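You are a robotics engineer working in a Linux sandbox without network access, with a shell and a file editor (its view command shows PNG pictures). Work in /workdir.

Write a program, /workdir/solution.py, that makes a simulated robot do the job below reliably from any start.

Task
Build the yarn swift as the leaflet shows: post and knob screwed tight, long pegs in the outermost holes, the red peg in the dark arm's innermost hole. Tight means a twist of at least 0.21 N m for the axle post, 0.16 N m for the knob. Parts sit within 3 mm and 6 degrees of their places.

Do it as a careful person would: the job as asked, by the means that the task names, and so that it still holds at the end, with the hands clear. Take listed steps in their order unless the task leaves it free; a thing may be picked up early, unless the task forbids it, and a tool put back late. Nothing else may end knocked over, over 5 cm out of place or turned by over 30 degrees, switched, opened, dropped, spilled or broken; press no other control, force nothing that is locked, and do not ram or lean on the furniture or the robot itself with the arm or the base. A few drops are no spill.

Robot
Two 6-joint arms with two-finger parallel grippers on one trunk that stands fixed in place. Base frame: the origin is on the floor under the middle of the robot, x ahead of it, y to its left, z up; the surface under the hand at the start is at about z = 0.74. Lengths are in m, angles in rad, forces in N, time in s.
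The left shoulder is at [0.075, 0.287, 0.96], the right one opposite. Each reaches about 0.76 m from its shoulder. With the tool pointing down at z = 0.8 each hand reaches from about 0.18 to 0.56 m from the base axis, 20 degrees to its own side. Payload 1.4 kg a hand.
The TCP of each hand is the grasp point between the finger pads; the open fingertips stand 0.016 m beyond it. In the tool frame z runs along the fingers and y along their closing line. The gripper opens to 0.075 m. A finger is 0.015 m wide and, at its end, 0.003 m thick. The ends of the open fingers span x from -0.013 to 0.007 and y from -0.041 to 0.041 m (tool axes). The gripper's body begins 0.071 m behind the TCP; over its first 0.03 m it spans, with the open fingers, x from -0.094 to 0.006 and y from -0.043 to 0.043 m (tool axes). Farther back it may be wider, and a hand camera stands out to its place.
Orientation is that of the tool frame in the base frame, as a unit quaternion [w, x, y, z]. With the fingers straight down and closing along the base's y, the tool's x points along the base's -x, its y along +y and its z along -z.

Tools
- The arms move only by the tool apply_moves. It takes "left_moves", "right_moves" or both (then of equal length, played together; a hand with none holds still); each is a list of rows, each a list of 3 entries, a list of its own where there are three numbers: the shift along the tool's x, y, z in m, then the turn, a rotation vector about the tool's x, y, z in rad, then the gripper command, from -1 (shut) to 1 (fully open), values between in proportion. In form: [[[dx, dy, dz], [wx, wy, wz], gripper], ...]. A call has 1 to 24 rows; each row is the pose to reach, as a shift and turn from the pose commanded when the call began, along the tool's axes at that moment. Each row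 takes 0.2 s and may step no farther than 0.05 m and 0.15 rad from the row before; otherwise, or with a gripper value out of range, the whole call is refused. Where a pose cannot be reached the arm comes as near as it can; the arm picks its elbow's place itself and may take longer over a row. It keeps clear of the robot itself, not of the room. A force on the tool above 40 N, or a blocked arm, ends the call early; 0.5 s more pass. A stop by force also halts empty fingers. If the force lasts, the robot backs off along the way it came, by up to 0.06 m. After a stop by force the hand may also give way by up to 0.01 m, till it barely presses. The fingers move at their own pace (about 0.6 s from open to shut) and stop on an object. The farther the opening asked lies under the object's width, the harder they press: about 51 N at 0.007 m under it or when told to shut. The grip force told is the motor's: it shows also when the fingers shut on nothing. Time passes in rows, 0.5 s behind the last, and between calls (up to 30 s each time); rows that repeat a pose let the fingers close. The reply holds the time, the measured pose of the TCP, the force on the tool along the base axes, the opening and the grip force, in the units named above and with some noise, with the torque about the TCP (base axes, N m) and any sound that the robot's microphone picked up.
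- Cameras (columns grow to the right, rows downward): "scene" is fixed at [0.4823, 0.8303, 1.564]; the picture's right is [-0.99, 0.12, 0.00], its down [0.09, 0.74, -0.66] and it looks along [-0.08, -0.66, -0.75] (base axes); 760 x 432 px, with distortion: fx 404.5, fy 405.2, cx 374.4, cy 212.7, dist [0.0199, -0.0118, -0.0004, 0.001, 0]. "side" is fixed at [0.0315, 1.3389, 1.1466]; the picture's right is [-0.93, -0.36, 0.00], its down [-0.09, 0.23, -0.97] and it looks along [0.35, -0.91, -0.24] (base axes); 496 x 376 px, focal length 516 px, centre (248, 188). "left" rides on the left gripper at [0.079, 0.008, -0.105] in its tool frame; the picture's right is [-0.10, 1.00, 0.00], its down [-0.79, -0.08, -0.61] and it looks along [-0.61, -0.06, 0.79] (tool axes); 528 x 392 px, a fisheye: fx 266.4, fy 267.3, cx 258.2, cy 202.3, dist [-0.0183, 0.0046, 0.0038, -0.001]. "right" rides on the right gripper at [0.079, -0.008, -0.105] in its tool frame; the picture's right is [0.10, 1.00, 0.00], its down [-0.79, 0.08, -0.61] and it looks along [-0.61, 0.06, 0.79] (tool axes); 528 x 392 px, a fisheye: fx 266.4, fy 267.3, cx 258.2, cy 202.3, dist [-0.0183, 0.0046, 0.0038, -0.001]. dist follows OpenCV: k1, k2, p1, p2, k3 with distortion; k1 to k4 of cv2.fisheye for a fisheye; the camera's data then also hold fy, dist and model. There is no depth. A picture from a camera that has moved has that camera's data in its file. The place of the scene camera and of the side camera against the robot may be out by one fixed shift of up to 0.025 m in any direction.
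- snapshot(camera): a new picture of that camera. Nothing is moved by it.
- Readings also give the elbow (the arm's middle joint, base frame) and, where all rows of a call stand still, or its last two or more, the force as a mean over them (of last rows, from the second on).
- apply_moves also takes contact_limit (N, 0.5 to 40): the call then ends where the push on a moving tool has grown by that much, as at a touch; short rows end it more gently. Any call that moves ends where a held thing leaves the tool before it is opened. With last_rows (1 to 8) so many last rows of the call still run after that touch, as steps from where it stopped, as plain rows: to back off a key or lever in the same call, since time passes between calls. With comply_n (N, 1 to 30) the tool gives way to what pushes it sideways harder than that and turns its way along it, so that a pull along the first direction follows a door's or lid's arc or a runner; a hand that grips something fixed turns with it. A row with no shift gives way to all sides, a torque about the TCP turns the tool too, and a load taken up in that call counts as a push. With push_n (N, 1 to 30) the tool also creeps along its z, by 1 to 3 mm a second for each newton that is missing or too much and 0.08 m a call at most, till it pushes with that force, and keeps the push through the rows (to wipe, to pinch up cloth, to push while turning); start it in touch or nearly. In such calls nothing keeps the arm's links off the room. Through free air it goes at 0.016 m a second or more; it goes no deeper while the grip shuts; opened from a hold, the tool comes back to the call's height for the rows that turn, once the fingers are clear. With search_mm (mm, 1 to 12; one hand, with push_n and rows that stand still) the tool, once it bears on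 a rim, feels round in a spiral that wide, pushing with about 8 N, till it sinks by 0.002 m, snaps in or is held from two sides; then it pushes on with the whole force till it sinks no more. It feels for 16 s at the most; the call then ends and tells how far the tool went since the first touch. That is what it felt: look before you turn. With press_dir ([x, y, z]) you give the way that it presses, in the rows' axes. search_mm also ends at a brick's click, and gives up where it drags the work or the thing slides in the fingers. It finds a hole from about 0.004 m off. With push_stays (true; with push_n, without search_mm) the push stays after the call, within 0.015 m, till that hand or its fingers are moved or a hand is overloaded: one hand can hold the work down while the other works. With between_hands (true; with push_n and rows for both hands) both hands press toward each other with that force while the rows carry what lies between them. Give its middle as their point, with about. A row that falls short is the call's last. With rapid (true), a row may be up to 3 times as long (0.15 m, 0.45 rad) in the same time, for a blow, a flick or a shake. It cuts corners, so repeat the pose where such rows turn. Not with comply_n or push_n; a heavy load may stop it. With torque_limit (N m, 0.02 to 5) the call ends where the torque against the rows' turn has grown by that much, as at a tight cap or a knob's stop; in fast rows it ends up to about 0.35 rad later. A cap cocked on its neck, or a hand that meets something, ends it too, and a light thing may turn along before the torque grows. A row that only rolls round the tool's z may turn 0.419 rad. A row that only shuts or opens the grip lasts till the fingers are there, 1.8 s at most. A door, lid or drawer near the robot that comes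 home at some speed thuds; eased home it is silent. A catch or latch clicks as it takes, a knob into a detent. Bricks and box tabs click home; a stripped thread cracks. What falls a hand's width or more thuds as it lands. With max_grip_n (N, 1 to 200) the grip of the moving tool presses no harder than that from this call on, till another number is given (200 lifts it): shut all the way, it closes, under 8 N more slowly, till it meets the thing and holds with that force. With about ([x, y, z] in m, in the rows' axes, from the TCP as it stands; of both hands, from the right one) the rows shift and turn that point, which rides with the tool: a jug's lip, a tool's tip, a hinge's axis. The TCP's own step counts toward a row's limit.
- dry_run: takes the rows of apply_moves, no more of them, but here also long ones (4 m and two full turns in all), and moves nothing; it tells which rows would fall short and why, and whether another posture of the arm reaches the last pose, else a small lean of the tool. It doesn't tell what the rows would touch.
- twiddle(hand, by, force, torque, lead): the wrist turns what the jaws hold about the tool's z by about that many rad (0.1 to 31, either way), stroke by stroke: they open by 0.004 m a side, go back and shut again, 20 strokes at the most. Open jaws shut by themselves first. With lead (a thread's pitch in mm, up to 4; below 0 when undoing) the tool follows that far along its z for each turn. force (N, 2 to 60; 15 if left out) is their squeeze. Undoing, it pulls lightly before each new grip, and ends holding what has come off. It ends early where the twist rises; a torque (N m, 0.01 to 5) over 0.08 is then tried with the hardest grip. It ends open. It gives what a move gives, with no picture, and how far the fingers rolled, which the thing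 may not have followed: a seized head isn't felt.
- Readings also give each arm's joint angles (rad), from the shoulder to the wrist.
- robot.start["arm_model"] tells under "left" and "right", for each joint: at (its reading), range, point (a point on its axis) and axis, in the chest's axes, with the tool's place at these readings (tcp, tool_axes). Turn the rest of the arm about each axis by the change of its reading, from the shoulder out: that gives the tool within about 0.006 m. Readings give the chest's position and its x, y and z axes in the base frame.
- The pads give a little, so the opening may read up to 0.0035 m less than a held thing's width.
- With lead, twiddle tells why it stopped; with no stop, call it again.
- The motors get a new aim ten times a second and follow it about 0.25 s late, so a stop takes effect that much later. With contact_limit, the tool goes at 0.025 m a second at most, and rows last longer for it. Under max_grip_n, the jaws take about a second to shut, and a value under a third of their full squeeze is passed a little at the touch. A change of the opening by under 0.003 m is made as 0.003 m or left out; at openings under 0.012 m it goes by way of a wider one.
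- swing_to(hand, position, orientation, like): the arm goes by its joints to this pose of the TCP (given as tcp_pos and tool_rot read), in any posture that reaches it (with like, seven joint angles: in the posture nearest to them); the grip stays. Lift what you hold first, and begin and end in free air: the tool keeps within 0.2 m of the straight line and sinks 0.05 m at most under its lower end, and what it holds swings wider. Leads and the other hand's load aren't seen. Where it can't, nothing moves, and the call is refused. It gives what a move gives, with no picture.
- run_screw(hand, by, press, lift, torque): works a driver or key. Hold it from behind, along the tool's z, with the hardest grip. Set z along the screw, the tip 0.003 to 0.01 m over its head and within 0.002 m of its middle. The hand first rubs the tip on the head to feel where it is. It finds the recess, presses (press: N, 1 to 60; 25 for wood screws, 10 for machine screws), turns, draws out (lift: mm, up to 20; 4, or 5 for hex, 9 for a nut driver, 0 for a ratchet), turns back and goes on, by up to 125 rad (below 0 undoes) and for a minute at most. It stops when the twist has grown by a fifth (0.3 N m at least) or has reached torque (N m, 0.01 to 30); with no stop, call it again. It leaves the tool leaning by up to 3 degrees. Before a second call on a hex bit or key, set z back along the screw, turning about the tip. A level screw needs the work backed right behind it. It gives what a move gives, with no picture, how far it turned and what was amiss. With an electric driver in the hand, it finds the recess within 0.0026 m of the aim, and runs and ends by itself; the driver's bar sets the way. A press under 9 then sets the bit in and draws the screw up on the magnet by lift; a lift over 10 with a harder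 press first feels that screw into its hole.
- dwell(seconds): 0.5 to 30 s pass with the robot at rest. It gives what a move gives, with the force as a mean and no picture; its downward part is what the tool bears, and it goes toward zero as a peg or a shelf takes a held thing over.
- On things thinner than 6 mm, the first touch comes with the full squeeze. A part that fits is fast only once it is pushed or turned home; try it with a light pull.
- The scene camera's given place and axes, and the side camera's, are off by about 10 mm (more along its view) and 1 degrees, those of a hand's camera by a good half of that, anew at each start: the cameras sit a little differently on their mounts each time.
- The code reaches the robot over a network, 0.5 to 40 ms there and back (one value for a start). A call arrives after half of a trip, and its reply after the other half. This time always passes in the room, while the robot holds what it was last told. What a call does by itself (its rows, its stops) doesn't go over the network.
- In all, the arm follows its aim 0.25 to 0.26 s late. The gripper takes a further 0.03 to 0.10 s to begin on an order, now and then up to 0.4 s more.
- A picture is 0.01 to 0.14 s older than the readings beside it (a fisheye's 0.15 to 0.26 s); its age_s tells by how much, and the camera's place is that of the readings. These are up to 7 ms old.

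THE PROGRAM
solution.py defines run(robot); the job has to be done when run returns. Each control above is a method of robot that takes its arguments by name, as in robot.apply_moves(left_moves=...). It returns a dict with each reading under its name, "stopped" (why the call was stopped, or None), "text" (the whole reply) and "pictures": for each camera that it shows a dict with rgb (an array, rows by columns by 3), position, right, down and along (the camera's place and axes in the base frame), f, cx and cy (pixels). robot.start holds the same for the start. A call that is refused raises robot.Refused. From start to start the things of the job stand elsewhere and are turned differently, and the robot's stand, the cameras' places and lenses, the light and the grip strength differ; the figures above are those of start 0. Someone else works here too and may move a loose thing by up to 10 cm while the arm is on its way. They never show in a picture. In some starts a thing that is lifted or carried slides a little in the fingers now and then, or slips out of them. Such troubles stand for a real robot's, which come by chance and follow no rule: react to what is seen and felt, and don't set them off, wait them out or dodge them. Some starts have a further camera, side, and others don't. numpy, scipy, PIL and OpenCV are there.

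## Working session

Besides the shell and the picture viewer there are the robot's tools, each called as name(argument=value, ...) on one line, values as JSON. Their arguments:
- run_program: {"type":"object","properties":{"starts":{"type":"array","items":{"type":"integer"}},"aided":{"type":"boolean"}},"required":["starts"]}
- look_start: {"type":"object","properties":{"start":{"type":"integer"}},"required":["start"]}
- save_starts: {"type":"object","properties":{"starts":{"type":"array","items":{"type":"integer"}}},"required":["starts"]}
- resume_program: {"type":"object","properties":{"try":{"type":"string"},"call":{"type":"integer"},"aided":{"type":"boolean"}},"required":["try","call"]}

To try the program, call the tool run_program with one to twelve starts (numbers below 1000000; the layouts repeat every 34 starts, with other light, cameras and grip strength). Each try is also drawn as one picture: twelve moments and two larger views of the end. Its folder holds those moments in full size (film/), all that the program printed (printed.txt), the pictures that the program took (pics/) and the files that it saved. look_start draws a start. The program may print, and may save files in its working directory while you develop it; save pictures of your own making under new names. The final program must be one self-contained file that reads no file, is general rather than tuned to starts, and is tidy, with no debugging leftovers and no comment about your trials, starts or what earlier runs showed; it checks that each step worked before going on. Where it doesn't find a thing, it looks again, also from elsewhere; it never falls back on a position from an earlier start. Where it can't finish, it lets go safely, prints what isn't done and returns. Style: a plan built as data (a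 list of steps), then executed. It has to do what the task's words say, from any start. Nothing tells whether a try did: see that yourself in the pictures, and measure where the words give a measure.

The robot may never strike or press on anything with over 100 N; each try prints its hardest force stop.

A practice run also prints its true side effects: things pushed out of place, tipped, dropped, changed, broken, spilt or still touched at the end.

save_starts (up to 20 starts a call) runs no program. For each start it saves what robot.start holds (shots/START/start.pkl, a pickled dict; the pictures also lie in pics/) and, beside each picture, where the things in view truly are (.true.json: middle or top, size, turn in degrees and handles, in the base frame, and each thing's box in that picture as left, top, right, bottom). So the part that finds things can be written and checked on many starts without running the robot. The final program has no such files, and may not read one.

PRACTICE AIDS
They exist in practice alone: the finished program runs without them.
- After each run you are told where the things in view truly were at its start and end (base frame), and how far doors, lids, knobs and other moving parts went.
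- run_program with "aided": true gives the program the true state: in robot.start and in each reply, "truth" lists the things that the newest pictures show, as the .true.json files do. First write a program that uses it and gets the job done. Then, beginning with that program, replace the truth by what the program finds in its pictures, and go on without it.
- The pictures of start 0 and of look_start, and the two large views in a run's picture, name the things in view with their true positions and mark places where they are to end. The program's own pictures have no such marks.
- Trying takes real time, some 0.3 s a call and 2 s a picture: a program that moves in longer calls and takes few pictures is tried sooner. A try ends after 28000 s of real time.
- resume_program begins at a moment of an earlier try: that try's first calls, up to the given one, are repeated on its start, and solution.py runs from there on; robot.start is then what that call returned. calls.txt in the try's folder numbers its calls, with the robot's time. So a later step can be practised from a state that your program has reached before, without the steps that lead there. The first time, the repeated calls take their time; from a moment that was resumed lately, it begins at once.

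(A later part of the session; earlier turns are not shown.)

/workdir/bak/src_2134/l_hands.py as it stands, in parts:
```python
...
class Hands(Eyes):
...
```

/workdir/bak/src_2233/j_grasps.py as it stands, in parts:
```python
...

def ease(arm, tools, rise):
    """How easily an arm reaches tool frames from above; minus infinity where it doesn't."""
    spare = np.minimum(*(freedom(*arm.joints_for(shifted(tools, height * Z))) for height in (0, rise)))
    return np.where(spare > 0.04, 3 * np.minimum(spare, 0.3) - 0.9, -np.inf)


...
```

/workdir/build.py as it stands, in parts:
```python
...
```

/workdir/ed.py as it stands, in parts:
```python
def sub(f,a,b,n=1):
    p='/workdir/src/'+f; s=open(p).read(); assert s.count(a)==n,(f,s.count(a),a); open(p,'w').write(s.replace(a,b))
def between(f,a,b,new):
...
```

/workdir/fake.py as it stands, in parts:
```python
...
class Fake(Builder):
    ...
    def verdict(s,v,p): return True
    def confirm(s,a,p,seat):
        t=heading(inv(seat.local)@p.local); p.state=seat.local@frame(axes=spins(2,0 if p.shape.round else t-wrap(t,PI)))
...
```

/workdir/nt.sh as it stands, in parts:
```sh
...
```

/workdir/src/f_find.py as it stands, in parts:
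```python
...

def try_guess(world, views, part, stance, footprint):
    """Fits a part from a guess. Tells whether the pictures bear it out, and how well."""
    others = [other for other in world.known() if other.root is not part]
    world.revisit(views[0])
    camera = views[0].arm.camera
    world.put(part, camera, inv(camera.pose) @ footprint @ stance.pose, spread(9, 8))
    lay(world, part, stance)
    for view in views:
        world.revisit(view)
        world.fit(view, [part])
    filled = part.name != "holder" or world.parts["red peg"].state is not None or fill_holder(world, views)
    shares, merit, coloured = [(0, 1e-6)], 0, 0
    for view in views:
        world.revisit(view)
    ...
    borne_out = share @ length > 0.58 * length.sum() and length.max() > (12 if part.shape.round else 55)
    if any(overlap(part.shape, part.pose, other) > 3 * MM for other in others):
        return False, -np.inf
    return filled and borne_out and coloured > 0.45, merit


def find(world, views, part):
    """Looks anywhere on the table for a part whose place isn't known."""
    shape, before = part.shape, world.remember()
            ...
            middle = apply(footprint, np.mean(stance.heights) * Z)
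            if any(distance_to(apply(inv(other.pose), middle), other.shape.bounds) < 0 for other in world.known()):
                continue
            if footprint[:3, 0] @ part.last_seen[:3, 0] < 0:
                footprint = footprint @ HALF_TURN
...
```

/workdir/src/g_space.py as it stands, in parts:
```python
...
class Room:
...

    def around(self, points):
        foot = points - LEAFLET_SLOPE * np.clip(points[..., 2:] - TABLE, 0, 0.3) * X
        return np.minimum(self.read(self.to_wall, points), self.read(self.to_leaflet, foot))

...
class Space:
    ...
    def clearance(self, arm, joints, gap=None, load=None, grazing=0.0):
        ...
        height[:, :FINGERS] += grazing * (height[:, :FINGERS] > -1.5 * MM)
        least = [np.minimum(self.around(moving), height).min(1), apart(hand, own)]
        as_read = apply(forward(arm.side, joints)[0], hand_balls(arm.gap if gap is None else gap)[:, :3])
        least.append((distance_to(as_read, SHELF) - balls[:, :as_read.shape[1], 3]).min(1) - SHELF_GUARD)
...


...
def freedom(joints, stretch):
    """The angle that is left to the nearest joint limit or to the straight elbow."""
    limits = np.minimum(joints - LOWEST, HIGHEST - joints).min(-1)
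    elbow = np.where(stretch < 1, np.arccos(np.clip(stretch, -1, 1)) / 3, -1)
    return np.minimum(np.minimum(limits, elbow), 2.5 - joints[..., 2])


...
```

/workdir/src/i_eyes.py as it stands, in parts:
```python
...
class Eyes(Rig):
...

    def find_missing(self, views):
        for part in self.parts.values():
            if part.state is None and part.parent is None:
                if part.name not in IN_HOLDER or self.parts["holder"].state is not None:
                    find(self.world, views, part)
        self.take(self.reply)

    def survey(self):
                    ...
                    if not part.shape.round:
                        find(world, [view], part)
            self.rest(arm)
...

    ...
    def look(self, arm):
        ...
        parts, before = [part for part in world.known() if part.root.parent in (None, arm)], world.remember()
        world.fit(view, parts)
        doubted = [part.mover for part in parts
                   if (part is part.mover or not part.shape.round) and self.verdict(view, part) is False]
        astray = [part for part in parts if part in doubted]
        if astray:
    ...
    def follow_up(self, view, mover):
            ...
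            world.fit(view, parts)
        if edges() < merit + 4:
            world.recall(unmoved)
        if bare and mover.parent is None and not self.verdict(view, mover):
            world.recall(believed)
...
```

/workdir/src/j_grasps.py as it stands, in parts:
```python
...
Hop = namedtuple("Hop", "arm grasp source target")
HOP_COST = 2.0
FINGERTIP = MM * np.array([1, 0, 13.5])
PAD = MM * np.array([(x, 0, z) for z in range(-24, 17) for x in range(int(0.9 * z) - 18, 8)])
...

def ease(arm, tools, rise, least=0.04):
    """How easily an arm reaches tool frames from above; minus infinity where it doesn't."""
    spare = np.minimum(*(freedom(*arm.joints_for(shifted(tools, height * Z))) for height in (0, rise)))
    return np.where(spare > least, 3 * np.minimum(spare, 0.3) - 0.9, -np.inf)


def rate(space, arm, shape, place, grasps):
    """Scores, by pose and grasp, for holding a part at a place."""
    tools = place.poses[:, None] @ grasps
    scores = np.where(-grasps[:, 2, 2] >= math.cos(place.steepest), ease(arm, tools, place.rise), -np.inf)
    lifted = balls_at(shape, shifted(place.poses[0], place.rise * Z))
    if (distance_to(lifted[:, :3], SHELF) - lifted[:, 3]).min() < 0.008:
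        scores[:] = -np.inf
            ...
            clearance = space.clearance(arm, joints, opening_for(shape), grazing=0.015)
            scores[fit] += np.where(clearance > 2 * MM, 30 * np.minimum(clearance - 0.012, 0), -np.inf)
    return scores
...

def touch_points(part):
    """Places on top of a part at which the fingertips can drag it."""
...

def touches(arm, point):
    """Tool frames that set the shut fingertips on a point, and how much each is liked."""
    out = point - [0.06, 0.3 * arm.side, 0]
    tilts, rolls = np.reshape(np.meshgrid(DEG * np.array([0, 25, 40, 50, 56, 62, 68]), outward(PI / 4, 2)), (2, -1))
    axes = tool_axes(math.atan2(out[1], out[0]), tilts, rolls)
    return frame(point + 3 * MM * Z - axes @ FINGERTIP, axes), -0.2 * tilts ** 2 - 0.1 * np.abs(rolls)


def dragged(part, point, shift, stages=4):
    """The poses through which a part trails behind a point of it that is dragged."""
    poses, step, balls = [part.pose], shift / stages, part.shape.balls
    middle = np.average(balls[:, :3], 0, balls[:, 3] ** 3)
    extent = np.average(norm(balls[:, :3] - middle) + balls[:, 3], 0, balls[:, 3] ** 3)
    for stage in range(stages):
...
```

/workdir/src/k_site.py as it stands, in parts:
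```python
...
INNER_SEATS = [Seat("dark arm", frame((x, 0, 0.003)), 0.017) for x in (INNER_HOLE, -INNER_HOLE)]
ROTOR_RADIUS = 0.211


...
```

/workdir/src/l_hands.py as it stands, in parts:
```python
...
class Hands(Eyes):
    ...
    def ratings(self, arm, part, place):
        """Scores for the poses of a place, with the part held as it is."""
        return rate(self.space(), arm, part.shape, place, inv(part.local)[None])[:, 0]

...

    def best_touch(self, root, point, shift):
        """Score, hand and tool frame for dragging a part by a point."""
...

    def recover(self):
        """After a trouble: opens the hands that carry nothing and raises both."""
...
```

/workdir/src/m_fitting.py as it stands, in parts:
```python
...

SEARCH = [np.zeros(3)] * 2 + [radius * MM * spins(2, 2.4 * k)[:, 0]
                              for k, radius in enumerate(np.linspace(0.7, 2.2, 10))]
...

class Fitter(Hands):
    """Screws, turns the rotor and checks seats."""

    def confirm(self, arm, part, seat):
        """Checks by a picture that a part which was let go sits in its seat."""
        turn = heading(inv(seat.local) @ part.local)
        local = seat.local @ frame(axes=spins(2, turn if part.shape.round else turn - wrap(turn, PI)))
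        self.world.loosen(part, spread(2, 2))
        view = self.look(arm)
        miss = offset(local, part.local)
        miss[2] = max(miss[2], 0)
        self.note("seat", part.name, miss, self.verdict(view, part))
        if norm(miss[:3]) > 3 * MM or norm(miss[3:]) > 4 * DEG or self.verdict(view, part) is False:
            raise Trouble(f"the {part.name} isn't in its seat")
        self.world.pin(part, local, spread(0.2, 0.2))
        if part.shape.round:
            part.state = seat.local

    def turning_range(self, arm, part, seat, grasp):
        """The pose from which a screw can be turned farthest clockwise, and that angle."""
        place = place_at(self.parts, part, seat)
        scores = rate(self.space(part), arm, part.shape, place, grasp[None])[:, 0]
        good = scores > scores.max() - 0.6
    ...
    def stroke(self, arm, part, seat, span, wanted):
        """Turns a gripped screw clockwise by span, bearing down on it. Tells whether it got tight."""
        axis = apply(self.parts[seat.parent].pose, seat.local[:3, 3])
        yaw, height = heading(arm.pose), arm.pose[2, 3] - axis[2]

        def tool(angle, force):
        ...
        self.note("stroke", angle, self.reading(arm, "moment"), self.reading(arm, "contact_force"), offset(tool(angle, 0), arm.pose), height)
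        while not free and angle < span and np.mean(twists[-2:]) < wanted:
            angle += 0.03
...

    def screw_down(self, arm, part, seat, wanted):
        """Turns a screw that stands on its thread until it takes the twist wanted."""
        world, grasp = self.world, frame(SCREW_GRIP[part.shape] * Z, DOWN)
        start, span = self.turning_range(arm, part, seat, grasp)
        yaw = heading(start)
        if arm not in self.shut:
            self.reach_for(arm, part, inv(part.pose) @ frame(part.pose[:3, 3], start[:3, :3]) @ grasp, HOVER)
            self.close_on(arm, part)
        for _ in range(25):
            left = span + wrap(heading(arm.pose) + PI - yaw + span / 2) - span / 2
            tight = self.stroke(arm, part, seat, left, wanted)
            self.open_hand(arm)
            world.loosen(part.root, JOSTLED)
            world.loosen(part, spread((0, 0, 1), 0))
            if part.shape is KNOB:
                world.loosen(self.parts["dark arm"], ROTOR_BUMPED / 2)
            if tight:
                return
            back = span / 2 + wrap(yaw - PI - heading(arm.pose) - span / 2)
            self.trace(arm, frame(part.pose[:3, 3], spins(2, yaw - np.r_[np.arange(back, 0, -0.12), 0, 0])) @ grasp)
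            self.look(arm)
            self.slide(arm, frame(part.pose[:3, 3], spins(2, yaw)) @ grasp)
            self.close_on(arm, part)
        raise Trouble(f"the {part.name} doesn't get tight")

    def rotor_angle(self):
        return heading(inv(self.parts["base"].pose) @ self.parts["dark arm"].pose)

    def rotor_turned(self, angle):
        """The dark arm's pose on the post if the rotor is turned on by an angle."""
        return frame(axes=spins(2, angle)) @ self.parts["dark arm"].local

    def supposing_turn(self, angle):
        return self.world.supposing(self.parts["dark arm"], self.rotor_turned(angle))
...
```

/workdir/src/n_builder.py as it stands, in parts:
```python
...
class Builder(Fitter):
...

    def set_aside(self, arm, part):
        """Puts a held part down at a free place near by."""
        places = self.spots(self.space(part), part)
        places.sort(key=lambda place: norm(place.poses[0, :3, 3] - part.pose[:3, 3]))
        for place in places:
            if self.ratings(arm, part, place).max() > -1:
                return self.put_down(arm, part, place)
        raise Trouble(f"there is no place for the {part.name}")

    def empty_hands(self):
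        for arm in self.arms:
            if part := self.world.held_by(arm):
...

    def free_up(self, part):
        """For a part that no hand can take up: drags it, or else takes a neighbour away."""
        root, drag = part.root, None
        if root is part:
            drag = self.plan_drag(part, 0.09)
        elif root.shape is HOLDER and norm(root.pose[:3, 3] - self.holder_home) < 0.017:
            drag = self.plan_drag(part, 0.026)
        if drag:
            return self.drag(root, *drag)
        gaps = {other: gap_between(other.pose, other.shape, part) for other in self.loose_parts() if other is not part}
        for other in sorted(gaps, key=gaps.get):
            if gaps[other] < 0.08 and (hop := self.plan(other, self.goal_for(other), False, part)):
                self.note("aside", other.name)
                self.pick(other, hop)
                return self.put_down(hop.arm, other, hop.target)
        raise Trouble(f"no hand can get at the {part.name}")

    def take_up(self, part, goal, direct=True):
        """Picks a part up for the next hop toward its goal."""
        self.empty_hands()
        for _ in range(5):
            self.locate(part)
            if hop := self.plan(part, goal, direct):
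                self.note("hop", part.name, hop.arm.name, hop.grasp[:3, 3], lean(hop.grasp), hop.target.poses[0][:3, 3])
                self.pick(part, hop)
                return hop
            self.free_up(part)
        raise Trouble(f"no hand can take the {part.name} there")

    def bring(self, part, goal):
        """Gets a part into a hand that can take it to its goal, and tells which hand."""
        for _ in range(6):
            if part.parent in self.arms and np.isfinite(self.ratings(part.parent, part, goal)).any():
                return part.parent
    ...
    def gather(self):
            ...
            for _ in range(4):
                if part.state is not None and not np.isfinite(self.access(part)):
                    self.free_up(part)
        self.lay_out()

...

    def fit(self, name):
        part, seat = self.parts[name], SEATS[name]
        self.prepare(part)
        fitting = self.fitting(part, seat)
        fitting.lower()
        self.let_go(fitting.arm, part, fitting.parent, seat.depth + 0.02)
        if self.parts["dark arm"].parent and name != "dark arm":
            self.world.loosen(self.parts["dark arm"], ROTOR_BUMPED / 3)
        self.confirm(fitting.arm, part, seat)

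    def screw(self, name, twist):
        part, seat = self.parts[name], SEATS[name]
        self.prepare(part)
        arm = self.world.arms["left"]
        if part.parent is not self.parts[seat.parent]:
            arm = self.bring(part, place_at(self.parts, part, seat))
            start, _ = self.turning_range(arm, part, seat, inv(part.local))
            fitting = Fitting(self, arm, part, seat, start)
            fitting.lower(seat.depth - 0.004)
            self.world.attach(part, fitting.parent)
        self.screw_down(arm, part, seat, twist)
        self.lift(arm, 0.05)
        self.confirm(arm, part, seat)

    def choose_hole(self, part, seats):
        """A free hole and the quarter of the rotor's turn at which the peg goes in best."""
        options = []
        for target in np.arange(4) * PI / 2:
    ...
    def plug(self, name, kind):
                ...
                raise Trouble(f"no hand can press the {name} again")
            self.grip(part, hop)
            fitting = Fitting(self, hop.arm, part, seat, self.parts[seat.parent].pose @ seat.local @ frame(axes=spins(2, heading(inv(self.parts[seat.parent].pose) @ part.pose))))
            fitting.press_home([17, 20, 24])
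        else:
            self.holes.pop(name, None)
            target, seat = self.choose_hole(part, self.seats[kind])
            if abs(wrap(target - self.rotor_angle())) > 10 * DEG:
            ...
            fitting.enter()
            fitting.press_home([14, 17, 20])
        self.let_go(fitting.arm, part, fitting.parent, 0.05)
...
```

```bash
cd /workdir && cp -r src bak/src_025 && cat ed.py && cat > /tmp/p1.py <<'EOF'
import sys; sys.path.insert(0,'/workdir')
from ed import *
F='m_fitting.py'
between(F,'SEARCH = [','class Fitter(Hands):','''SEARCH = [np.zeros(3)] + [radius * MM * spins(2, 2.4 * k)[:, 0]
                          for k, radius in enumerate(np.linspace(0.6, 2.0, 13))]
# Height of the TCP over a screw's seat while it is turned.
SCREW_GRIP = {POST: 0.036, KNOB: 0.027}
# How far above its seat a screw stands before it is turned.
THREAD_LENGTH = 0.007
# The angle by which the rotor tips between its washers when one arm is pressed down.
ROTOR_PLAY = 3.3 * DEG
# How far the fingers may lean while they bring a part into its seat.
STEEPEST = {POST: 10 * DEG, KNOB: 10 * DEG, WASHER: 22 * DEG, DARK_ARM: 36 * DEG, LIGHT_ARM: 36 * DEG}


def place_at(parts, part, seat):
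    pose = parts[seat.parent].pose @ seat.local
    return Place(equivalents(part.shape, pose), seat.depth + 0.02, STEEPEST.get(part.shape, PI))


def seated(part, seat):
    """The pose in its seat that is nearest to a part's own."""
    turn = heading(inv(seat.local) @ part.local)
    turns_freely = part.shape.round or part.shape is DARK_ARM
    return seat.local @ frame(axes=spins(2, turn if turns_freely else turn - wrap(turn, PI)))


def sits(part, seat):
    if part.parent is None or part.parent.name != seat.parent:
        return False
    miss = offset(seated(part, seat), part.local)
    return norm(miss[:2]) < 3 * MM and miss[2] < 3 * MM and norm(miss[3:]) < 5 * DEG


class Fitting(Descent):
    """Brings a held part down into a seat; where it catches, it is lifted and tried a little aside."""

    def __init__(self, rig, arm, part, seat, pose):
        super().__init__(rig, arm)
        self.part, self.seat, self.parent = part, seat, rig.parts[seat.parent]
        self.local, self.tipped = inv(self.parent.pose) @ pose, frame()
        self.aside, self.tries = np.zeros(3), iter(SEARCH)

    def home(self):
        if self.parent.root.state is None:
            raise Trouble(f"the {self.parent.name} has moved")
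        return self.parent.pose @ self.tipped @ self.local

    def tool(self, height):
        return shifted(self.home(), self.aside + height * Z) @ inv(self.part.local)

    def height(self):
        return (self.part.pose - self.home())[2, 3]

    def bearing(self):
        return self.rig.reading(self.arm, "contact_force")[2]

    def approach(self):
        self.rig.rest(self.rig.world.other(self.arm))
        self.rig.go(self.arm, self.tool(self.seat.depth + 0.025))
        self.rig.look(self.arm)
        self.through_air(self.tool(self.seat.depth + 0.014))
        self.through_air(self.tool(self.seat.depth + 0.009))
        self.rig.look(self.arm)
        self.through_air(self.tool(self.seat.depth + 0.003))

    def jostle(self, share):
        """Allows for what the touch may have done to the swift."""
        self.rig.world.loosen(self.parent.root, share * JOSTLED)
        if self.parent.mover is not self.parent.root:
            self.rig.world.loosen(self.parent.mover, share * ROTOR_BUMPED)

    def try_aside(self, height):
        """Looks again, and comes down to just over a catch at the next place to be tried."""
        self.rig.look(self.arm)
        self.aside = next(self.tries, None)
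        if self.aside is None:
            raise Trouble(f"the {self.part.name} doesn't go in")
        self.through_air(self.tool(height + 0.003))

    def lower(self, rest=0.0):
        """For a loose fit, in which the part comes to rest at some height."""
        self.approach()
        target, enough = np.inf, rest + min(0.004, (self.seat.depth - rest) / 2)
        while target > rest - 0.002 or self.height() > enough:
            target = max(self.height() - 0.011, rest - 0.005)
            self.to(self.tool(target), pace=0.0015)
            self.rig.note("lower", offset(self.home(), self.part.pose), self.aside)
            if (height := self.height()) > max(enough, target + 0.004):
                self.to(self.tool(height + 0.009), pace=0.004)
                self.jostle(0.35)
                self.try_aside(height)
        self.jostle(0.7)

    def press(self, force):
        """Presses a peg for as long as it sinks. The rotor first tips as far as it can."""
        self.tipped = frame(axes=rot(ROTOR_PLAY * np.cross(Z, unit(self.local[:3, 3] * [1, 1, 0]))))
        before = np.inf
        while -0.011 < self.height() < before - 0.8 * MM:
            before = self.height()
            self.rig.slide(self.arm, self.arm.bearing_down(self.tool(before), force), pace=0.003)
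            self.rig.note("press", force, offset(self.home(), self.part.pose), self.rig.reading(self.arm, "contact_force"))

    def enter(self):
        """For a peg's tight fit: it is in when it bears low down, or when the rotor hangs on it."""
        self.approach()
        depth = self.seat.depth
        while True:
            self.to(self.tool(depth - 0.006), pace=0.0015)
            self.press(11)
            if self.height() > 0.005:
                self.press(17)
            if self.height() < 0.005 and self.bearing() > 5:
                return
            self.tipped = frame()
            self.to(self.tool(depth + 0.009), pace=0.004)
            self.rig.note("up", self.bearing(), self.height())
            if self.bearing() < -2.5 and self.height() < depth + 0.004:
                return
            self.jostle(0.7)
            self.try_aside(depth)

    def press_home(self, force):
        """Presses a peg that stands in its hole, and lets the rotor come level again."""
        self.press(force)
        if self.height() > 0:
            self.press(23)
        self.tipped, self.aside = frame(), np.zeros(3)
        self.rig.slide(self.arm, self.tool(0.002), pace=0.003)
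        self.jostle(1)


''')
between(F,'    def confirm(','    def turning_range(','''    def confirm(self, arm, part, seat):
        """Checks by pictures that a part which was let go sits in its seat."""
        world, believed = self.world, self.world.remember()
        world.put(part, part.parent, seated(part, seat), spread(0.3, 0.7))
        view = self.look(arm)
        self.note("seat", part.name, offset(seated(part, seat), part.local), self.verdict(view, part), np.round(world.support(view, [part]).get(part, (0, 0)), 2))
        if not (sits(part, seat) and self.verdict(view, part)):
            world.recall(believed)
            world.loosen(part, spread(2, 2))
            self.lift(arm, 0.015)
            view = self.look(arm)
            self.note("seat2", part.name, offset(seated(part, seat), part.local), self.verdict(view, part))
            if part.state is None or not sits(part, seat) or self.verdict(view, part) is False:
                raise Trouble(f"the {part.name} isn't in its seat")
        world.pin(part, seated(part, seat), spread(0.2, 0.2))
        if part.shape.round:
            part.state = seat.local

''')
sub(F,'''        axis = apply(self.parts[seat.parent].pose, seat.local[:3, 3])
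        yaw, height = heading(arm.pose), arm.pose[2, 3] - axis[2]
''','''        axis = apply(self.parts[seat.parent].pose, seat.local[:3, 3])
        yaw, height = heading(arm.pose), arm.pose[2, 3] - axis[2]
''')
sub(F,"while not free and angle < span and np.mean(twists[-2:]) < wanted:","while not free and angle < span and len(twists) < 26 and np.mean(twists[-2:]) < wanted:")
between(F,'    def screw_down(','    def rotor_angle(','''    def screw_down(self, arm, part, seat, wanted):
        """Turns a screw that stands on its thread until it takes the twist wanted."""
        world, grasp = self.world, frame(SCREW_GRIP[part.shape] * Z, DOWN)
        start, span = self.turning_range(arm, part, seat, grasp)
        yaw = heading(start)

        def tool(angle):
            return frame(apply(part.parent.pose, seat.local[:3, 3]), spins(2, yaw - angle)) @ grasp

        def turned_by():
            return span / 2 + wrap(yaw - PI - heading(arm.pose) - span / 2)

        if arm not in self.shut:
            self.reach_for(arm, part, inv(part.pose) @ tool(0), HOVER)
            self.close_on(arm, part)
        for _ in range(25):
            tight = self.stroke(arm, part, seat, span - turned_by(), wanted)
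            self.open_hand(arm)
            world.loosen(part.root, JOSTLED)
            world.loosen(part, spread((0, 0, 1), 0))
            if part.shape is KNOB:
                world.loosen(self.parts["dark arm"], ROTOR_BUMPED / 2)
            if tight:
                return
            self.trace(arm, tool(np.r_[np.arange(turned_by(), 0, -0.12), 0, 0]))
            self.look(arm)
            if part.root.state is None:
                raise Trouble("the base has moved")
            self.slide(arm, tool(0))
            self.close_on(arm, part)
        raise Trouble(f"the {part.name} doesn't get tight")

''')
F='n_builder.py'
between(F,'    def fit(self, name):','    def choose_hole(','''    def fit(self, name):
        part, seat = self.parts[name], SEATS[name]
        self.prepare(part)
        if sits(part, seat):
            return
        fitting = self.fitting(part, seat)
        fitting.lower()
        self.let_go(fitting.arm, part, fitting.parent, seat.depth + 0.02)
        if self.parts["dark arm"].parent and name != "dark arm":
            self.world.loosen(self.parts["dark arm"], ROTOR_BUMPED / 3)
        self.confirm(fitting.arm, part, seat)

    def screw(self, name, twist):
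        part, seat = self.parts[name], SEATS[name]
        self.prepare(part)
        arm = self.world.arms["left"]
        if part.parent is not self.parts[seat.parent]:
            arm = self.bring(part, place_at(self.parts, part, seat))
            start, _ = self.turning_range(arm, part, seat, inv(part.local))
            fitting = Fitting(self, arm, part, seat, start)
            fitting.lower(THREAD_LENGTH)
            self.world.attach(part, fitting.parent)
        self.screw_down(arm, part, seat, twist)
        self.lift(arm, 0.05)
        self.confirm(arm, part, seat)

''')
between(F,'''            self.grip(part, hop)
            fitting = Fitting(''','''        else:
            self.holes.pop''','''            pose = part.parent.pose @ seated(part, seat)
            self.grip(part, hop)
            fitting = Fitting(self, hop.arm, part, seat, pose)
            fitting.press_home(21)
''')
sub(F,"fitting.press_home([14, 17, 20])","fitting.press_home(17)")
EOF
python3 /tmp/p1.py; cat src/a_geom.py | sed -n 1,144p | grep -n "^def \|^class " | cut -c1-90 | tr '\n' ';'
```

```text
def sub(f,a,b,n=1):
    p='/workdir/src/'+f; s=open(p).read(); assert s.count(a)==n,(f,s.count(a),a); open(p,'w').write(s.replace(a,b))
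def between(f,a,b,new):
    """replaces from the start of a up to (not including) b"""
    p='/workdir/src/'+f; s=open(p).read(); assert s.count(a)==1,(f,s.count(a),a); i=s.index(a); j=s.index(b,i+1) if b else len(s); open(p,'w').write(s[:i]+new+s[j:])
17:class Trouble(Exception):;31:def unit(v):;36:def norm(v):;40:def wrap(angle, period=2 * PI):;44:def rot(vector):;48:def rotvec(matrix):;52:def spins(axis, angles):;63:def frame(position=(0, 0, 0), axes=np.eye(3)):;69:def inv(pose):;74:def apply(pose, points):;81:def heading(pose):;85:def lean(pose):;90:def nudge(pose, twist):;95:def offset(pose, other):;100:def shifted(pose, shift):;104:def turned(pose, point, vector):;110:def carry(source, target):;118:def both(pose):;123:def tool_axes(yaw, tilt=0.0, roll=0.0):;128:def strung(start, end, spacing):;133:def outward(step, count):;138:def distance_to(points, solid):;
```

```bash
cd /workdir && cat > /tmp/p2.py <<'EOF'
import sys; sys.path.insert(0,'/workdir')
from ed import *
F='m_fitting.py'
sub(F,'''    def confirm(self, arm, part, seat):
        """Checks by pictures that a part which was let go sits in its seat."""
        world, believed = self.world, self.world.remember()
''','''    def confirm(self, part, seat):
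        """Checks by pictures that a part which was let go sits in its seat."""
        world, believed = self.world, self.world.remember()
        arm = min(self.arms, key=lambda arm: norm((arm.pose - part.pose)[:3, 3]))
''')
F='n_builder.py'
sub(F,'''        if sits(part, seat):
            return
        fitting = self.fitting(part, seat)
        fitting.lower()
        self.let_go(fitting.arm, part, fitting.parent, seat.depth + 0.02)
        if self.parts["dark arm"].parent and name != "dark arm":
            self.world.loosen(self.parts["dark arm"], ROTOR_BUMPED / 3)
        self.confirm(fitting.arm, part, seat)
''','''        if not sits(part, seat):
            fitting = self.fitting(part, seat)
            fitting.lower()
            self.let_go(fitting.arm, part, fitting.parent, seat.depth + 0.02)
        if name == "washer 2":
            self.world.loosen(self.parts["dark arm"], ROTOR_BUMPED / 3)
        self.confirm(part, seat)
''')
sub(F,"self.confirm(arm, part, seat)","self.confirm(part, seat)")
sub(F,"self.confirm(fitting.arm, part, seat)","self.confirm(part, seat)")
between(F,'    def set_aside(','    def empty_hands(','''    def set_aside(self, arm, part):
        """Puts a held part down at a free place near by."""
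        places = self.spots(self.space(part), part)
        places.sort(key=lambda place: norm(place.poses[0, :3, 3] - part.pose[:3, 3]))
        for least in (-1, -np.inf):
            for place in places:
                if self.ratings(arm, part, place).max() > least:
                    return self.put_down(arm, part, place)
        raise Trouble(f"there is no place for the {part.name}")

''')
between(F,'    def free_up(','    def bring(','''    def free_up(self, part):
        """Drags a part that no hand can take up, or takes a neighbour away. Tells whether it could."""
        root, pull = part.root, None
        if root is part:
            pull = self.plan_pull(part, 0.09)
        elif root.shape is HOLDER and norm(root.pose[:3, 3] - self.holder_home) < 0.017:
            pull = self.plan_pull(part, 0.026)
        if pull:
            self.drag(root, pull)
            return True
        gaps = {other: gap_between(other.pose, other.shape, part) for other in self.loose_parts() if other is not part}
        for other in sorted(gaps, key=gaps.get):
            if gaps[other] < 0.1 and (hop := self.plan(other, self.goal_for(other), False, part)):
                self.note("aside", other.name)
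                self.pick(other, hop)
                self.put_down(hop.arm, other, hop.target)
                return True
        return False

    def take_up(self, part, goal, direct=True):
        """Picks a part up for the next hop toward its goal."""
        self.empty_hands()
        for _ in range(5):
            self.locate(part)
            if hop := self.plan(part, goal, direct):
                self.note("hop", part.name, hop.arm.name, hop.grasp[:3, 3], lean(hop.grasp), hop.target.poses[0][:3, 3])
                self.pick(part, hop)
                return hop
            if not self.free_up(part):
                break
        raise Trouble(f"no hand can take the {part.name} there")

''')
sub(F,'''                if part.state is not None and not np.isfinite(self.access(part)):
                    self.free_up(part)
''','''                if part.state is None or np.isfinite(self.access(part)) or not self.free_up(part):
                    break
''')
F='g_space.py'
sub(F,"elbow = np.where(stretch < 1, np.arccos(np.clip(stretch, -1, 1)) / 3, -1)","elbow = (np.arccos(np.clip(stretch, -1, 1)) - 0.2) / 2.5")
sub(F,'''"""The angle that is left to the nearest joint limit or to the straight elbow."""''','''"""The angle that is left to the nearest joint limit or to an elbow too straight to feel with."""''')
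F='j_grasps.py'
sub(F,'''def ease(arm, tools, rise, least=0.04):''','''def ease(arm, tools, rise):''')
sub(F,"np.where(spare > least, 3","np.where(spare > 0.04, 3")
sub(F,'''HOP_COST = 2.0
''','''# A part is dragged by a pinch or by the shut fingertips; touch is the tool's frame in the part's.
Pull = namedtuple("Pull", "arm touch shift pinched")
HOP_COST = 2.0
''')
between(F,'def touch_points(','def touches(','''def catches(part):
    """Where shut fingertips catch a part (behind a bar, in a hole), and the way they pull (zero: any)."""
    shape = part.shape
    if shape.round:
        return [(apply(part.pose, shape.height * Z), 0 * Z)] * (shape.height < shape.width)
    return [(apply(part.pose, (share * shape.length, side * (shape.width / 2 + 0.02), 0.005)), -side * part.pose[:3, 1])
            for share in (0, 0.2, -0.2, 0.4, -0.4) for side in (1, -1)]


def pinches(part):
    """Tool frames that grip a part well enough to slide it, and how much each is liked."""
    grasps, merits = GRASPS[part.shape]
    if part.shape is POST:
        grasps = frame(0.088 * Z, tool_axes(0, DEG * np.array([40, 45, 60, 90]))) @ frame(-0.012 * Z)
        merits = np.zeros(len(grasps))
    poses = equivalents(part.shape, part.pose)
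    return (poses[:, None] @ grasps).reshape(-1, 4, 4), np.tile(merits / 4, len(poses))


''')
sub(F,'''DEG * np.array([0, 25, 40, 50, 56, 62, 68])''','''DEG * np.array([0, 20, 30, 36, 42, 50, 56, 62, 68])''')
sub(F,"-0.2 * tilts ** 2 - 0.1 * np.abs(rolls)","-tilts ** 2 - 0.1 * np.abs(rolls)")
sub(F,'''def dragged(part, point, shift, stages=4):
    """The poses through which a part trails behind a point of it that is dragged."""
    poses,''','''def dragged(part, point, shift, stages=4):
    """The poses through which a part goes when it is dragged by a point, or else pinched."""
    if point is None:
        return shifted(part.pose, np.outer(np.arange(stages) + 1, shift / stages))
    poses,''')
F='l_hands.py'
between(F,'    def best_touch(','    def recover(','''    def best_pull(self, root, point, shift):
        """The best way to drag a part by a point, or else by a pinch; None if there is none."""
        crowded, free = self.space(root), self.space(*self.family(root))
        gap, options = opening_for(root.shape) if point is None else 0, []
        for arm in self.arms:
            tools, scores = pinches(root) if point is None else touches(arm, point)
            for space, share in ((crowded, 0), (free, 0.5), (free, 1)):
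                moved = shifted(tools, share * shift)
                scores = scores + ease(arm, moved, HOVER) / 2
                if (fit := np.isfinite(scores)).any():
                    clearance = space.clearance(arm, arm.joints_for(moved[fit])[0], gap, grazing=0.015)
                    scores[fit] += np.where(clearance > 3 * MM, 30 * np.minimum(clearance, 0.012), -np.inf)
            options.append((scores.max(), Pull(arm, inv(root.pose) @ tools[scores.argmax()], shift, point is None)))
        score, pull = max(options, key=lambda option: option[0])
        return pull if np.isfinite(score) else None

    def plan_pull(self, part, length):
        """A way to drag a part, or its holder, to a better place."""
        root, free = part.root, self.space(*self.family(part.root))

        def worth(pose):
            with self.world.supposing(root, pose):
                return max(self.access(part), -4) - 20 * awkwardness(part)

        def room_left(poses):
            balls = balls_at(root.shape, poses)
            return min(free.around(balls).min(), self.room.read(self.room.inland, balls).min() - 0.015)

        enough, now, options = min(0.008, room_left(root.pose) - MM), worth(root.pose), []
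        shifts = np.concatenate([size * spins(2, np.arange(12) * PI / 6)[..., 0] for size in (length / 2, length)])
        for point, way in [(None, 0 * Z)] + catches(root):
            for shift in shifts[unit(shifts) @ way >= 0.8 * norm(way)]:
                poses = dragged(root, point, shift)
                if room_left(poses) > enough and (value := worth(poses[-1])) > now + 0.2:
                    options.append((value + 2 * (point is None) - 5 * norm(shift), point, shift))
        options.sort(key=lambda option: -option[0])
        return next(filter(None, (self.best_pull(root, point, shift) for _, point, shift in options)), None)

    def drag(self, root, pull):
        """Slides a part along the table, and looks where it has got to."""
        arm, descent = pull.arm, Descent(self, pull.arm)
        self.note("drag", root.name, arm.name, pull.touch[:3, 3], lean(root.pose @ pull.touch), pull.shift, pull.pinched)
        self.rest(self.world.other(arm))
        self.openings[arm] = opening_for(root.shape) if pull.pinched else 0.004
        self.go(arm, shifted(root.pose @ pull.touch, HOVER * Z))
        self.look(arm)
        if root.state is None:
            raise Trouble(f"the {root.name} has moved")
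        tool = root.pose @ pull.touch
        descent.through_air(shifted(tool, 0.02 * Z))
        tool, force = nudge(tool, -descent.lag), 0 if pull.pinched else 7 if root.shape.round else 1
        if not pull.pinched:
            self.shut_hand(arm)
        self.slide(arm, tool, arm.bearing_down(tool, force), pace=0.003)
        self.shut_hand(arm)
        self.note("down", offset(root.pose @ pull.touch, arm.pose), self.reading(arm, "contact_force"), arm.gap)
        self.trace(arm, arm.bearing_down(shifted(tool, strung(0 * Z, pull.shift, 0.004)[1:]), force))
        self.note("dragged", offset(root.pose @ pull.touch, arm.pose), self.reading(arm, "contact_force"))
        self.open_hand(arm)
        self.lift(arm, HOVER, pace=0.006)
        self.world.forget(root)
        self.locate(root)
        self.note("now", root.pose[:3, 3] - root.last_seen[:3, 3])

''')
F='i_eyes.py'
sub(F,'''        world.fit(view, parts)
        unmoved, merit = world.remember(), edges()
        world.recall(believed)
''','''        outcomes = [(edges() + 4, believed)]
        world.fit(view, parts)
        outcomes.append((edges() + 4, world.remember()))
        world.recall(believed)
''')
sub(F,'''        if edges() < merit + 4:
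            world.recall(unmoved)
''','''        outcomes.append((edges(), world.remember()))
        world.recall(max(outcomes, key=lambda outcome: outcome[0])[1])
''')
EOF
python3 /tmp/p2.py; sed -i 's/def drag(s,p,a,t,sh): .*/def drag(s,p,u): s.pd=dragged(p,None if u.pinched else apply(p.pose@u.touch,FINGERTIP),u.shift)[-1]; super().drag(p,u)/; s/def confirm(s,a,p,seat)/def confirm(s,p,seat)/; s/^def press(s,forces).*/def press(s,force): s.rig.slide(s.arm,s.tool(0))\nFitting.bearing=lambda s:10/; s/"lower","press"/"lower","up","press"/' fake.py; python3 build.py; export OMP_NUM_THREADS=1; python3 fake.py 5 6 9 14 16 21 24 27 28 15 19 33; ./nt.sh 024_start27 29 47 held
```

```text
6 2s site [0.4  0.14] -165 hops 3 aside 0 drag 0 sweeps 0 span [] holes [] [] FAIL screw the axle post tight: no hand can take the post there
5 25s site [0.4  0.15] -150 hops 18 aside 0 drag 0 sweeps 4 span [3.9, 3.9] holes [-0.3, -0.5, -0.5, -0.5, -0.6] [] ok
9 31s site [0.39 0.18] 150 hops 18 aside 1 drag 3 sweeps 2 span [3.9, 3.9] holes [-0.0, -0.0, -0.3, -0.3, -6.1] [] ok
14 19s site [0.39 0.36] -135 hops 16 aside 0 drag 1 sweeps 2 span [3.9, 3.9] holes [-0.1, -0.2, -0.5, -0.5, -0.5] [] ok
16 17s site [0.4  0.16] 45 hops 12 aside 0 drag 1 sweeps 0 span [3.9] holes [] [] FAIL put the second washer on: the washer 2 can't be brought there as it is held
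21 23s site [0.4  0.13] -135 hops 19 aside 0 drag 1 sweeps 2 span [3.9, 3.9] holes [-0.0, -0.3, -0.3, -0.5, -0.4] [] ok
24 28s site [0.4  0.17] 150 hops 18 aside 0 drag 2 sweeps 2 span [3.9, 3.9] holes [-0.0, -0.1, -0.3, -0.3, -0.3] [] ok
27 20s site [0.4  0.19] 120 hops 16 aside 0 drag 1 sweeps 2 span [3.9, 3.9] holes [-0.0, -0.1, -0.2, -0.5, -0.3] [] ok
28 26s site [0.39 0.15] 30 hops 18 aside 0 drag 1 sweeps 4 span [3.9, 3.9] holes [-0.2, -0.5, -0.5, -0.5, -0.5] [] ok
15 24s site [0.4  0.16] 60 hops 17 aside 0 drag 0 sweeps 4 span [3.9, 3.9] holes [-0.0, -0.4, -0.4, -0.5, -0.6] [] ok
19 15s site [0.39 0.15] -135 hops 16 aside 0 drag 0 sweeps 2 span [3.9, 3.9] holes [-0.1, -0.3, -0.3, -0.3, -0.4] [] ok
33 20s site [0.4  0.18] 165 hops 15 aside 0 drag 0 sweeps 4 span [3.9, 3.9] holes [-0.0, -0.3, -0.3, -0.3, -0.6] [] ok
[33] down [-2.5  1.2 -2.3  0.1  0.2  0.2] [ 0.4 -0.5  8.8]
[34] dragged [-31.5  11.8  -2.9  -0.8  -1.8  -0.3] [ 3.4 -0.9  5.6]
[38] now [0.001 0.008 0.   ]
MARK s3 call 38
[38] hop post left [-0.006 -0.     0.029] 1.833 [0.443 0.    0.755]
[46] TROUBLE set out the base : the left arm was stopped on its way
```

```bash
cd /workdir && cat > /tmp/q.py <<'EOF'
from dev import *
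L=pickle.load(open('runs/024_start27/log.pkl','rb'))
for k in (43,44,45,46):
    n,a,r=L[k]; print(k,n,len(a.get('left_moves',[])),r.get('stopped'),r.get('left_tcp_pos'),r.get('left_joint angles'),r.get('left_contact_force'),[l for l in r.get('text','').split('\n') if not l.startswith(('left_','right_','chest','time'))][-2:])
from fake import *
j=Fake(6); p=j.parts['post']; arm=j.arms[1]
tools,_=pinches(p); q,st=arm.joints_for(tools); print(freedom(q,st),st, j.space(p).clearance(arm,q,.05,grazing=.015))
EOF
PYTHONPATH=. python3 /tmp/q.py; python3 fake.py 16 2>&1 | tail -22 | cut -c1-150 | grep -v "^  "
```

```text
swift.Trouble: the washer 2 can't be brought there as it is held
drag washer 2 left [0.004 0.01  0.02 ] 2.2689280275926285 [-0.078  0.045  0.   ] False
now [-0.078  0.045  0.   ]
hop foot left [-0.004 -0.     0.019] 3.141592653589793 [0.28 0.48 0.74]
hop base left [-0.004 -0.     0.019] 3.1415926325163688 [0.395 0.155 0.74 ]
hop foot left [ 0.056 -0.     0.019] 3.141592653589793 [0.395 0.154 0.74 ]
hop post right [-0.005  0.     0.03 ] 2.0943951023931957 [ 0.366 -0.136  0.755]
hop post left [-0.004  0.     0.031] 2.3561944901923453 [ 0.28 -0.08  0.74]
hop post left [-0.    -0.     0.033] 3.141592627780225 [0.395 0.154 0.764]
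hop washer 1 right [ 0.    -0.     0.017] 3.1415926325163688 [ 0.28 -0.08  0.74]
hop washer 1 left [-0.    -0.     0.018] 3.141592653589793 [0.395 0.154 0.809]
hop dark arm left [ 0.003 -0.     0.02 ] 2.879793265790644 [0.395 0.154 0.817]
hop light arm left [-0.039  0.     0.02 ] 2.6179938779914944 [0.395 0.154 0.817]
hop washer 2 left [0.005 0.005 0.018] 2.3387411976724017 [ 0.28 -0.08  0.74]
hop washer 2 left [0.002 0.001 0.019] 2.879793265790645 [0.395 0.154 0.837]
16 17s site [0.4  0.16] 45 hops 12 aside 0 drag 1 sweeps 0 span [3.9] holes [] [] FAIL put the second washer on: the washer 2 can't be brought there aTraceback (most recent call last):
  File "/tmp/q.py", line 1, in <module>
    from dev import *
  File "/workdir/dev.py", line 2, in <module>
    import swift as S
  File "/workdir/swift.py", line 11, in <module>
    import cv2
ModuleNotFoundError: No module named 'cv2'
```

```bash
cd /workdir && export OMP_NUM_THREADS=1; cp /tmp/q.py q.py; python3 q.py; python3 fake.py 16 2>&1 | grep -A12 Traceback | cut -c1-150
```

```text
43 apply_moves 6 None [0.3606, 0.2462, 0.7649] [0.195, 0.426, 0.0, 2.248, 0.239, 1.627, 0.086] [0.2, 0.0, 0.5] ["left joints allow a turn about the tool's z of: [2.269, -2.094]"]
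44 apply_moves 7 None [0.3612, 0.2466, 0.7582] [0.194, 0.449, 0.0, 2.248, 0.215, 1.627, 0.086] [0.2, -0.7, -0.2] ["left joints allow a turn about the tool's z of: [2.269, -2.094]"]
45 apply_moves 3 None [0.3611, 0.2469, 0.7581] [0.195, 0.449, 0.0, 2.25, 0.211, 1.63, 0.086] [1.1, 0.7, 2.4] ["left joints allow a turn about the tool's z of: [2.269, -2.094]"]
46 apply_moves 8 stopped in row 8 (left hand): the held thing left the tool; the commanded pose is now the measured one [0.3597, 0.2477, 0.7941] [0.195, 0.34, 0.0, 2.213, 0.365, 1.634, 0.087] [1.8, 0.3, -1.7] ["left joints allow a turn about the tool's z of: [2.269, -2.094]", 'stopped in row 8 (left hand): the held thing left the tool; the commanded pose is now the measured one']
[-0.155 -0.169 -0.43  -0.908 -1.059 -1.057 -1.052 -1.05 ] [1.329 1.508 2.113 3.489 0.537 0.599 0.901 1.934] [-0.134 -0.14  -0.147 -0.13   0.001  0.004  0.01  -0.013]
Traceback (most recent call last):
  File "/workdir/fake.py", line 36, in one
    try: getattr(j,step.action)(*step.arguments)
         ~~~~~~~~~~~~~~~~~~~~~~^^^^^^^^^^^^^^^^^
  File "/workdir/swift.py", line 2351, in fit
    fitting = self.fitting(part, seat)
  File "/workdir/swift.py", line 2345, in fitting
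    return Fitting(self, arm, part, seat, self.best_pose(arm, part, place_at(self.parts, part, seat)))
                                          ~~~~~~~~~~~~~~^^^^^^^^^^^^^^^^^^^^^^^^^^^^^^^^^^^^^^^^^^^^^
  File "/workdir/swift.py", line 1836, in best_pose
    raise Trouble(f"the {part.name} can't be brought there as it is held")
swift.Trouble: the washer 2 can't be brought there as it is held
drag washer 2 left [0.004 0.01  0.02 ] 2.2689280275926285 [-0.078  0.045  0.   ] False
```

```bash
cd /workdir && export OMP_NUM_THREADS=1; sed -i 's/np.array(\[40, 45, 60, 90\])/np.array([-40, -45, -60, -90])/' src/j_grasps.py; python3 build.py; cat > q.py <<'EOF'
from fake import *
j=one(16); p=j.parts['washer 2']; print(p.parent.name,p.local, lean(inv(p.local))/DEG); pl=place_at(j.parts,p,SEATS['washer 2']); print(pl.poses[0], j.ratings(p.parent,p,pl))
print(j.parts['post'].pose,j.parts['base'].pose)
j=Fake(6); p=j.parts['post']; arm=j.arms[1]
tools,_=pinches(p); q,st=arm.joints_for(tools); print(freedom(q,st),st, j.space(p).clearance(arm,q,.05,grazing=.015))
EOF
python3 q.py
```

```text
16 16s site [0.4  0.16] 45 hops 12 aside 0 drag 1 sweeps 0 span [3.9] holes [] [] FAIL put the second washer on: the washer 2 can't be brought there as it is held
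left [[ 0.837  0.483 -0.259  0.003]
 [ 0.5   -0.866 -0.     0.   ]
 [-0.224 -0.129 -0.966  0.018]
 [ 0.     0.     0.     1.   ]] 165.00066054316397
[[ 0.708 -0.706  0.006  0.395]
 [ 0.706  0.708 -0.     0.154]
 [-0.004  0.004  1.     0.836]
 [ 0.     0.     0.     1.   ]] [-inf -inf -inf -inf -inf -inf -inf -inf -inf -inf -inf -inf -inf -inf -inf -inf -inf -inf -inf -inf -inf -inf -inf -inf]
[[ 0.708 -0.706  0.006  0.395]
 [ 0.706  0.708 -0.     0.154]
 [-0.004  0.004  1.     0.763]
 [ 0.     0.     0.     1.   ]] [[ 0.708 -0.706  0.     0.396]
 [ 0.706  0.708  0.     0.156]
 [-0.     0.     1.     0.74 ]
 [ 0.     0.     0.     1.   ]]
[ 0.104 -0.08  -0.08  -0.08  -1.058 -1.057 -1.054 -1.055] [0.896 1.031 1.529 2.816 2.103 2.323 3.012 4.371] [ 0.     0.008  0.02  -0.012 -0.147 -0.147 -0.14  -0.104]
```

```bash
cd /workdir && export OMP_NUM_THREADS=1; cat > /tmp/p3.py <<'EOF'
import sys; sys.path.insert(0,'/workdir')
from ed import *
F='j_grasps.py'
sub(F,"np.array([-40, -45, -60, -90]))) @ frame(-0.012 * Z)","np.array([-39, -40, -42, -45, -60, -90]))) @ frame((-0.003, 0, -0.012))")
sub(F,'''def ease(arm, tools, rise):''','''def ease(arm, tools, rise, leeway=0.0):''')
sub(F,"np.where(spare > 0.04, 3","np.where(spare > 0.04 - 10 * leeway, 3")
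sub(F,'''def rate(space, arm, shape, place, grasps):
    """Scores, by pose and grasp, for holding a part at a place."""''','''def rate(space, arm, shape, place, grasps, leeway=0.0):
    """Scores, by pose and grasp, for holding a part at a place; leeway eases the limits."""''')
sub(F,"ease(arm, tools, place.rise), -np.inf)","ease(arm, tools, place.rise, leeway), -np.inf)")
sub(F,"clearance > 2 * MM, 30","clearance > 2 * MM - leeway, 30")
sub(F,"lifted[:, 3]).min() < 0.008:","lifted[:, 3]).min() < 0.008 - leeway:")
sub('l_hands.py',"inv(part.local)[None])[:, 0]","inv(part.local)[None], 3 * MM)[:, 0]")
F='g_space.py'
sub(F,'''        least = [np.minimum(self.around(moving), height).min(1), apart(hand, own)]
''','''        around = self.around(moving)
        around[:, :FINGERS] += grazing / 10
        least = [np.minimum(around, height).min(1), apart(hand, own)]
''')
# hints for lost parts, and the table's mask
F='f_find.py'
sub(F,'''def try_guess(world, views, part, stance, footprint):
    """Fits a part from a guess. Tells whether the pictures bear it out, and how well."""
    others = [other for other in world.known() if other.root is not part]
    world.revisit(views[0])
    camera = views[0].arm.camera
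    world.put(part, camera, inv(camera.pose) @ footprint @ stance.pose, spread(9, 8))
    lay(world, part, stance)
    for view in views:
        world.revisit(view)
        world.fit(view, [part])
    filled = part.name != "holder" or world.parts["red peg"].state is not None or fill_holder(world, views)
    shares, merit, coloured = [(0, 1e-6)], 0, 0
''','''def judge(world, views, part):
    """Tells whether the pictures bear out a part's pose, and how well."""
    shares, merit, coloured = [(0, 1e-6)], 0, 0
''')
sub(F,'''    if any(overlap(part.shape, part.pose, other) > 3 * MM for other in others):
        return False, -np.inf
    return filled and borne_out and coloured > 0.45, merit


def find(world, views, part):
''','''    return borne_out and coloured > 0.45, merit


def try_guess(world, views, part, stance, footprint):
    """Fits a part on the table from a guess, and judges it."""
    others = [other for other in world.known() if other.root is not part]
    world.revisit(views[0])
    camera = views[0].arm.camera
    world.put(part, camera, inv(camera.pose) @ footprint @ stance.pose, spread(9, 8))
    lay(world, part, stance)
    for view in views:
        world.revisit(view)
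        world.fit(view, [part])
    filled = part.name != "holder" or world.parts["red peg"].state is not None or fill_holder(world, views)
    fits, merit = judge(world, views, part)
    if any(overlap(part.shape, part.pose, other) > 3 * MM for other in others):
        return False, -np.inf
    return filled and fits, merit


def find_in_seat(world, views, part, parent, local, heights):
    """Looks for a part in a seat or caught at some height over it."""
    before, results = world.remember(), []
    nearest = sorted(views, key=lambda view: view.distance(apply(parent.pose @ local, part.shape.balls[:, :3])))[:3]
    for height in heights:
        world.put(part, parent, shifted(local, height * Z), spread((0.7, 0.7, 1.5), (1.5, 1.5, 3)))
        fits, merit = judge(world, nearest, part)
        results.append((merit, fits, world.remember()))
        world.recall(before)
    _, fits, memory = max(results, key=lambda result: result[0])
    if fits:
        world.recall(memory)
    return fits


def find(world, room, views, part):
''')
sub(F,'''            if any(distance_to(apply(inv(other.pose), middle), other.shape.bounds) < 0 for other in world.known()):
                continue
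''','''            taken = any(distance_to(apply(inv(other.pose), middle), other.shape.bounds) < 0 for other in world.known())
            if taken or not room.may_be_table(middle):
                continue
''')
F='g_space.py'
sub(F,'''    def around(self, points):
        foot''','''    def may_be_table(self, point):
        return not self.table.any() or self.read(self.to_leaflet, point) > 0

    def around(self, points):
        foot''')
F='i_eyes.py'
sub(F,'''                    find(self.world, views, part)
        self.take''','''                    self.find_beneath(views, part) or find(self.world, self.room, views, part)
        self.take''')
sub(F,"find(world, [view], part)","find(world, self.room, [view], part)")
sub(F,'''    def find_missing(self, views):
''','''    def find_beneath(self, views, part):
        """Looks for a part in the seat over which it was last seen."""
        for seat in [SEATS[part.name]] if part.name in SEATS else PEG_SEATS if part.name in IN_HOLDER else ():
            parent = self.parts[seat.parent]
            if parent.root.state is not None and part.last_seen[2, 3] > TABLE + 0.004:
                last = inv(parent.pose @ seat.local) @ part.last_seen
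                if norm(last[:2, 3]) < 0.012:
                    local = seat.local @ frame(axes=spins(2, heading(last)))
                    return find_in_seat(self.world, views, part, parent, local, strung(0, seat.depth, 0.005))
        return False

    def find_missing(self, views):
''')
sub(F,"self.find_beneath(views, part) or find(self.world, self.room, views, part)","if not self.find_beneath(views, part):\n                        find(self.world, self.room, views, part)")
F='k_site.py'
sub(F,'''ROTOR_RADIUS''','''ROTOR_RADIUS''',2)
sub(F,'''ROTOR_RADIUS = 0.211
''','''PEG_SEATS = OUTER_SEATS + INNER_SEATS + [Seat("holder", slot, 0.017) for slot in IN_HOLDER.values()]
ROTOR_RADIUS = 0.211
''')
EOF
python3 /tmp/p3.py; python3 build.py; python3 fake.py 6 16 9 21; grep -n "def distance" -A8 src/d_view.py
```

```text
6 2s site [0.4  0.14] -165 hops 3 aside 0 drag 0 sweeps 0 span [] holes [] [] FAIL screw the axle post tight: no hand can take the post there
16 26s site [0.4  0.16] 45 hops 19 aside 0 drag 1 sweeps 4 span [3.9, 3.9] holes [-0.0, -0.3, -0.4, -0.5, -0.5] [] ok
9 30s site [0.39 0.18] 150 hops 18 aside 1 drag 3 sweeps 2 span [3.9, 3.9] holes [-0.0, -0.0, -0.3, -0.3, -6.1] [] ok
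21 24s site [0.4  0.13] -135 hops 19 aside 0 drag 1 sweeps 2 span [3.9, 3.9] holes [-0.0, -0.3, -0.3, -0.5, -0.3] [] ok
91:    def distance(self, points):
92-        """How far off the points are, counted the farther the more of them are masked."""
93-        local = apply(inv(self.camera), points)
94-        return norm(local).mean() / (0.01 + sample(self.clear, self.project(local)[None], 0).mean())
95-
96-    def likeness(self, colour):
97-        if colour not in self.maps:
98-            away = (self.tones - np.float32(colour.mean)) / np.float32(colour.spread)
99-            self.maps[colour] = 1 / (1 + ((away ** 2).sum(2) / 4) ** 3)
```

```bash
cd /workdir && export OMP_NUM_THREADS=1; cat > q.py <<'EOF'
from fake import *
from x import *
for j in (Fake(6),load(Job,'runs/024_start6/s1.pkl',None)):
    p=j.parts['post']; arm=j.arms[1]; print(p.pose[:3,3],p.pose[:3,2])
    tools,_=pinches(p); q,st=arm.joints_for(tools[:6]); print(freedom(q,st),ease(arm,tools[:6],HOVER), j.space(p).clearance(arm,q,.05,grazing=.015))
    print(j.best_pull(p,None,np.array([-.078,-.045,0])), j.plan_pull(p,.09))
    for d in (.045,.09,.12):
        with j.world.supposing(p,shifted(p.pose,d*p.pose[:3,2])): print(d,j.access(p),awkwardness(p))
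EOF
python3 q.py
```

```text
(no output)
```

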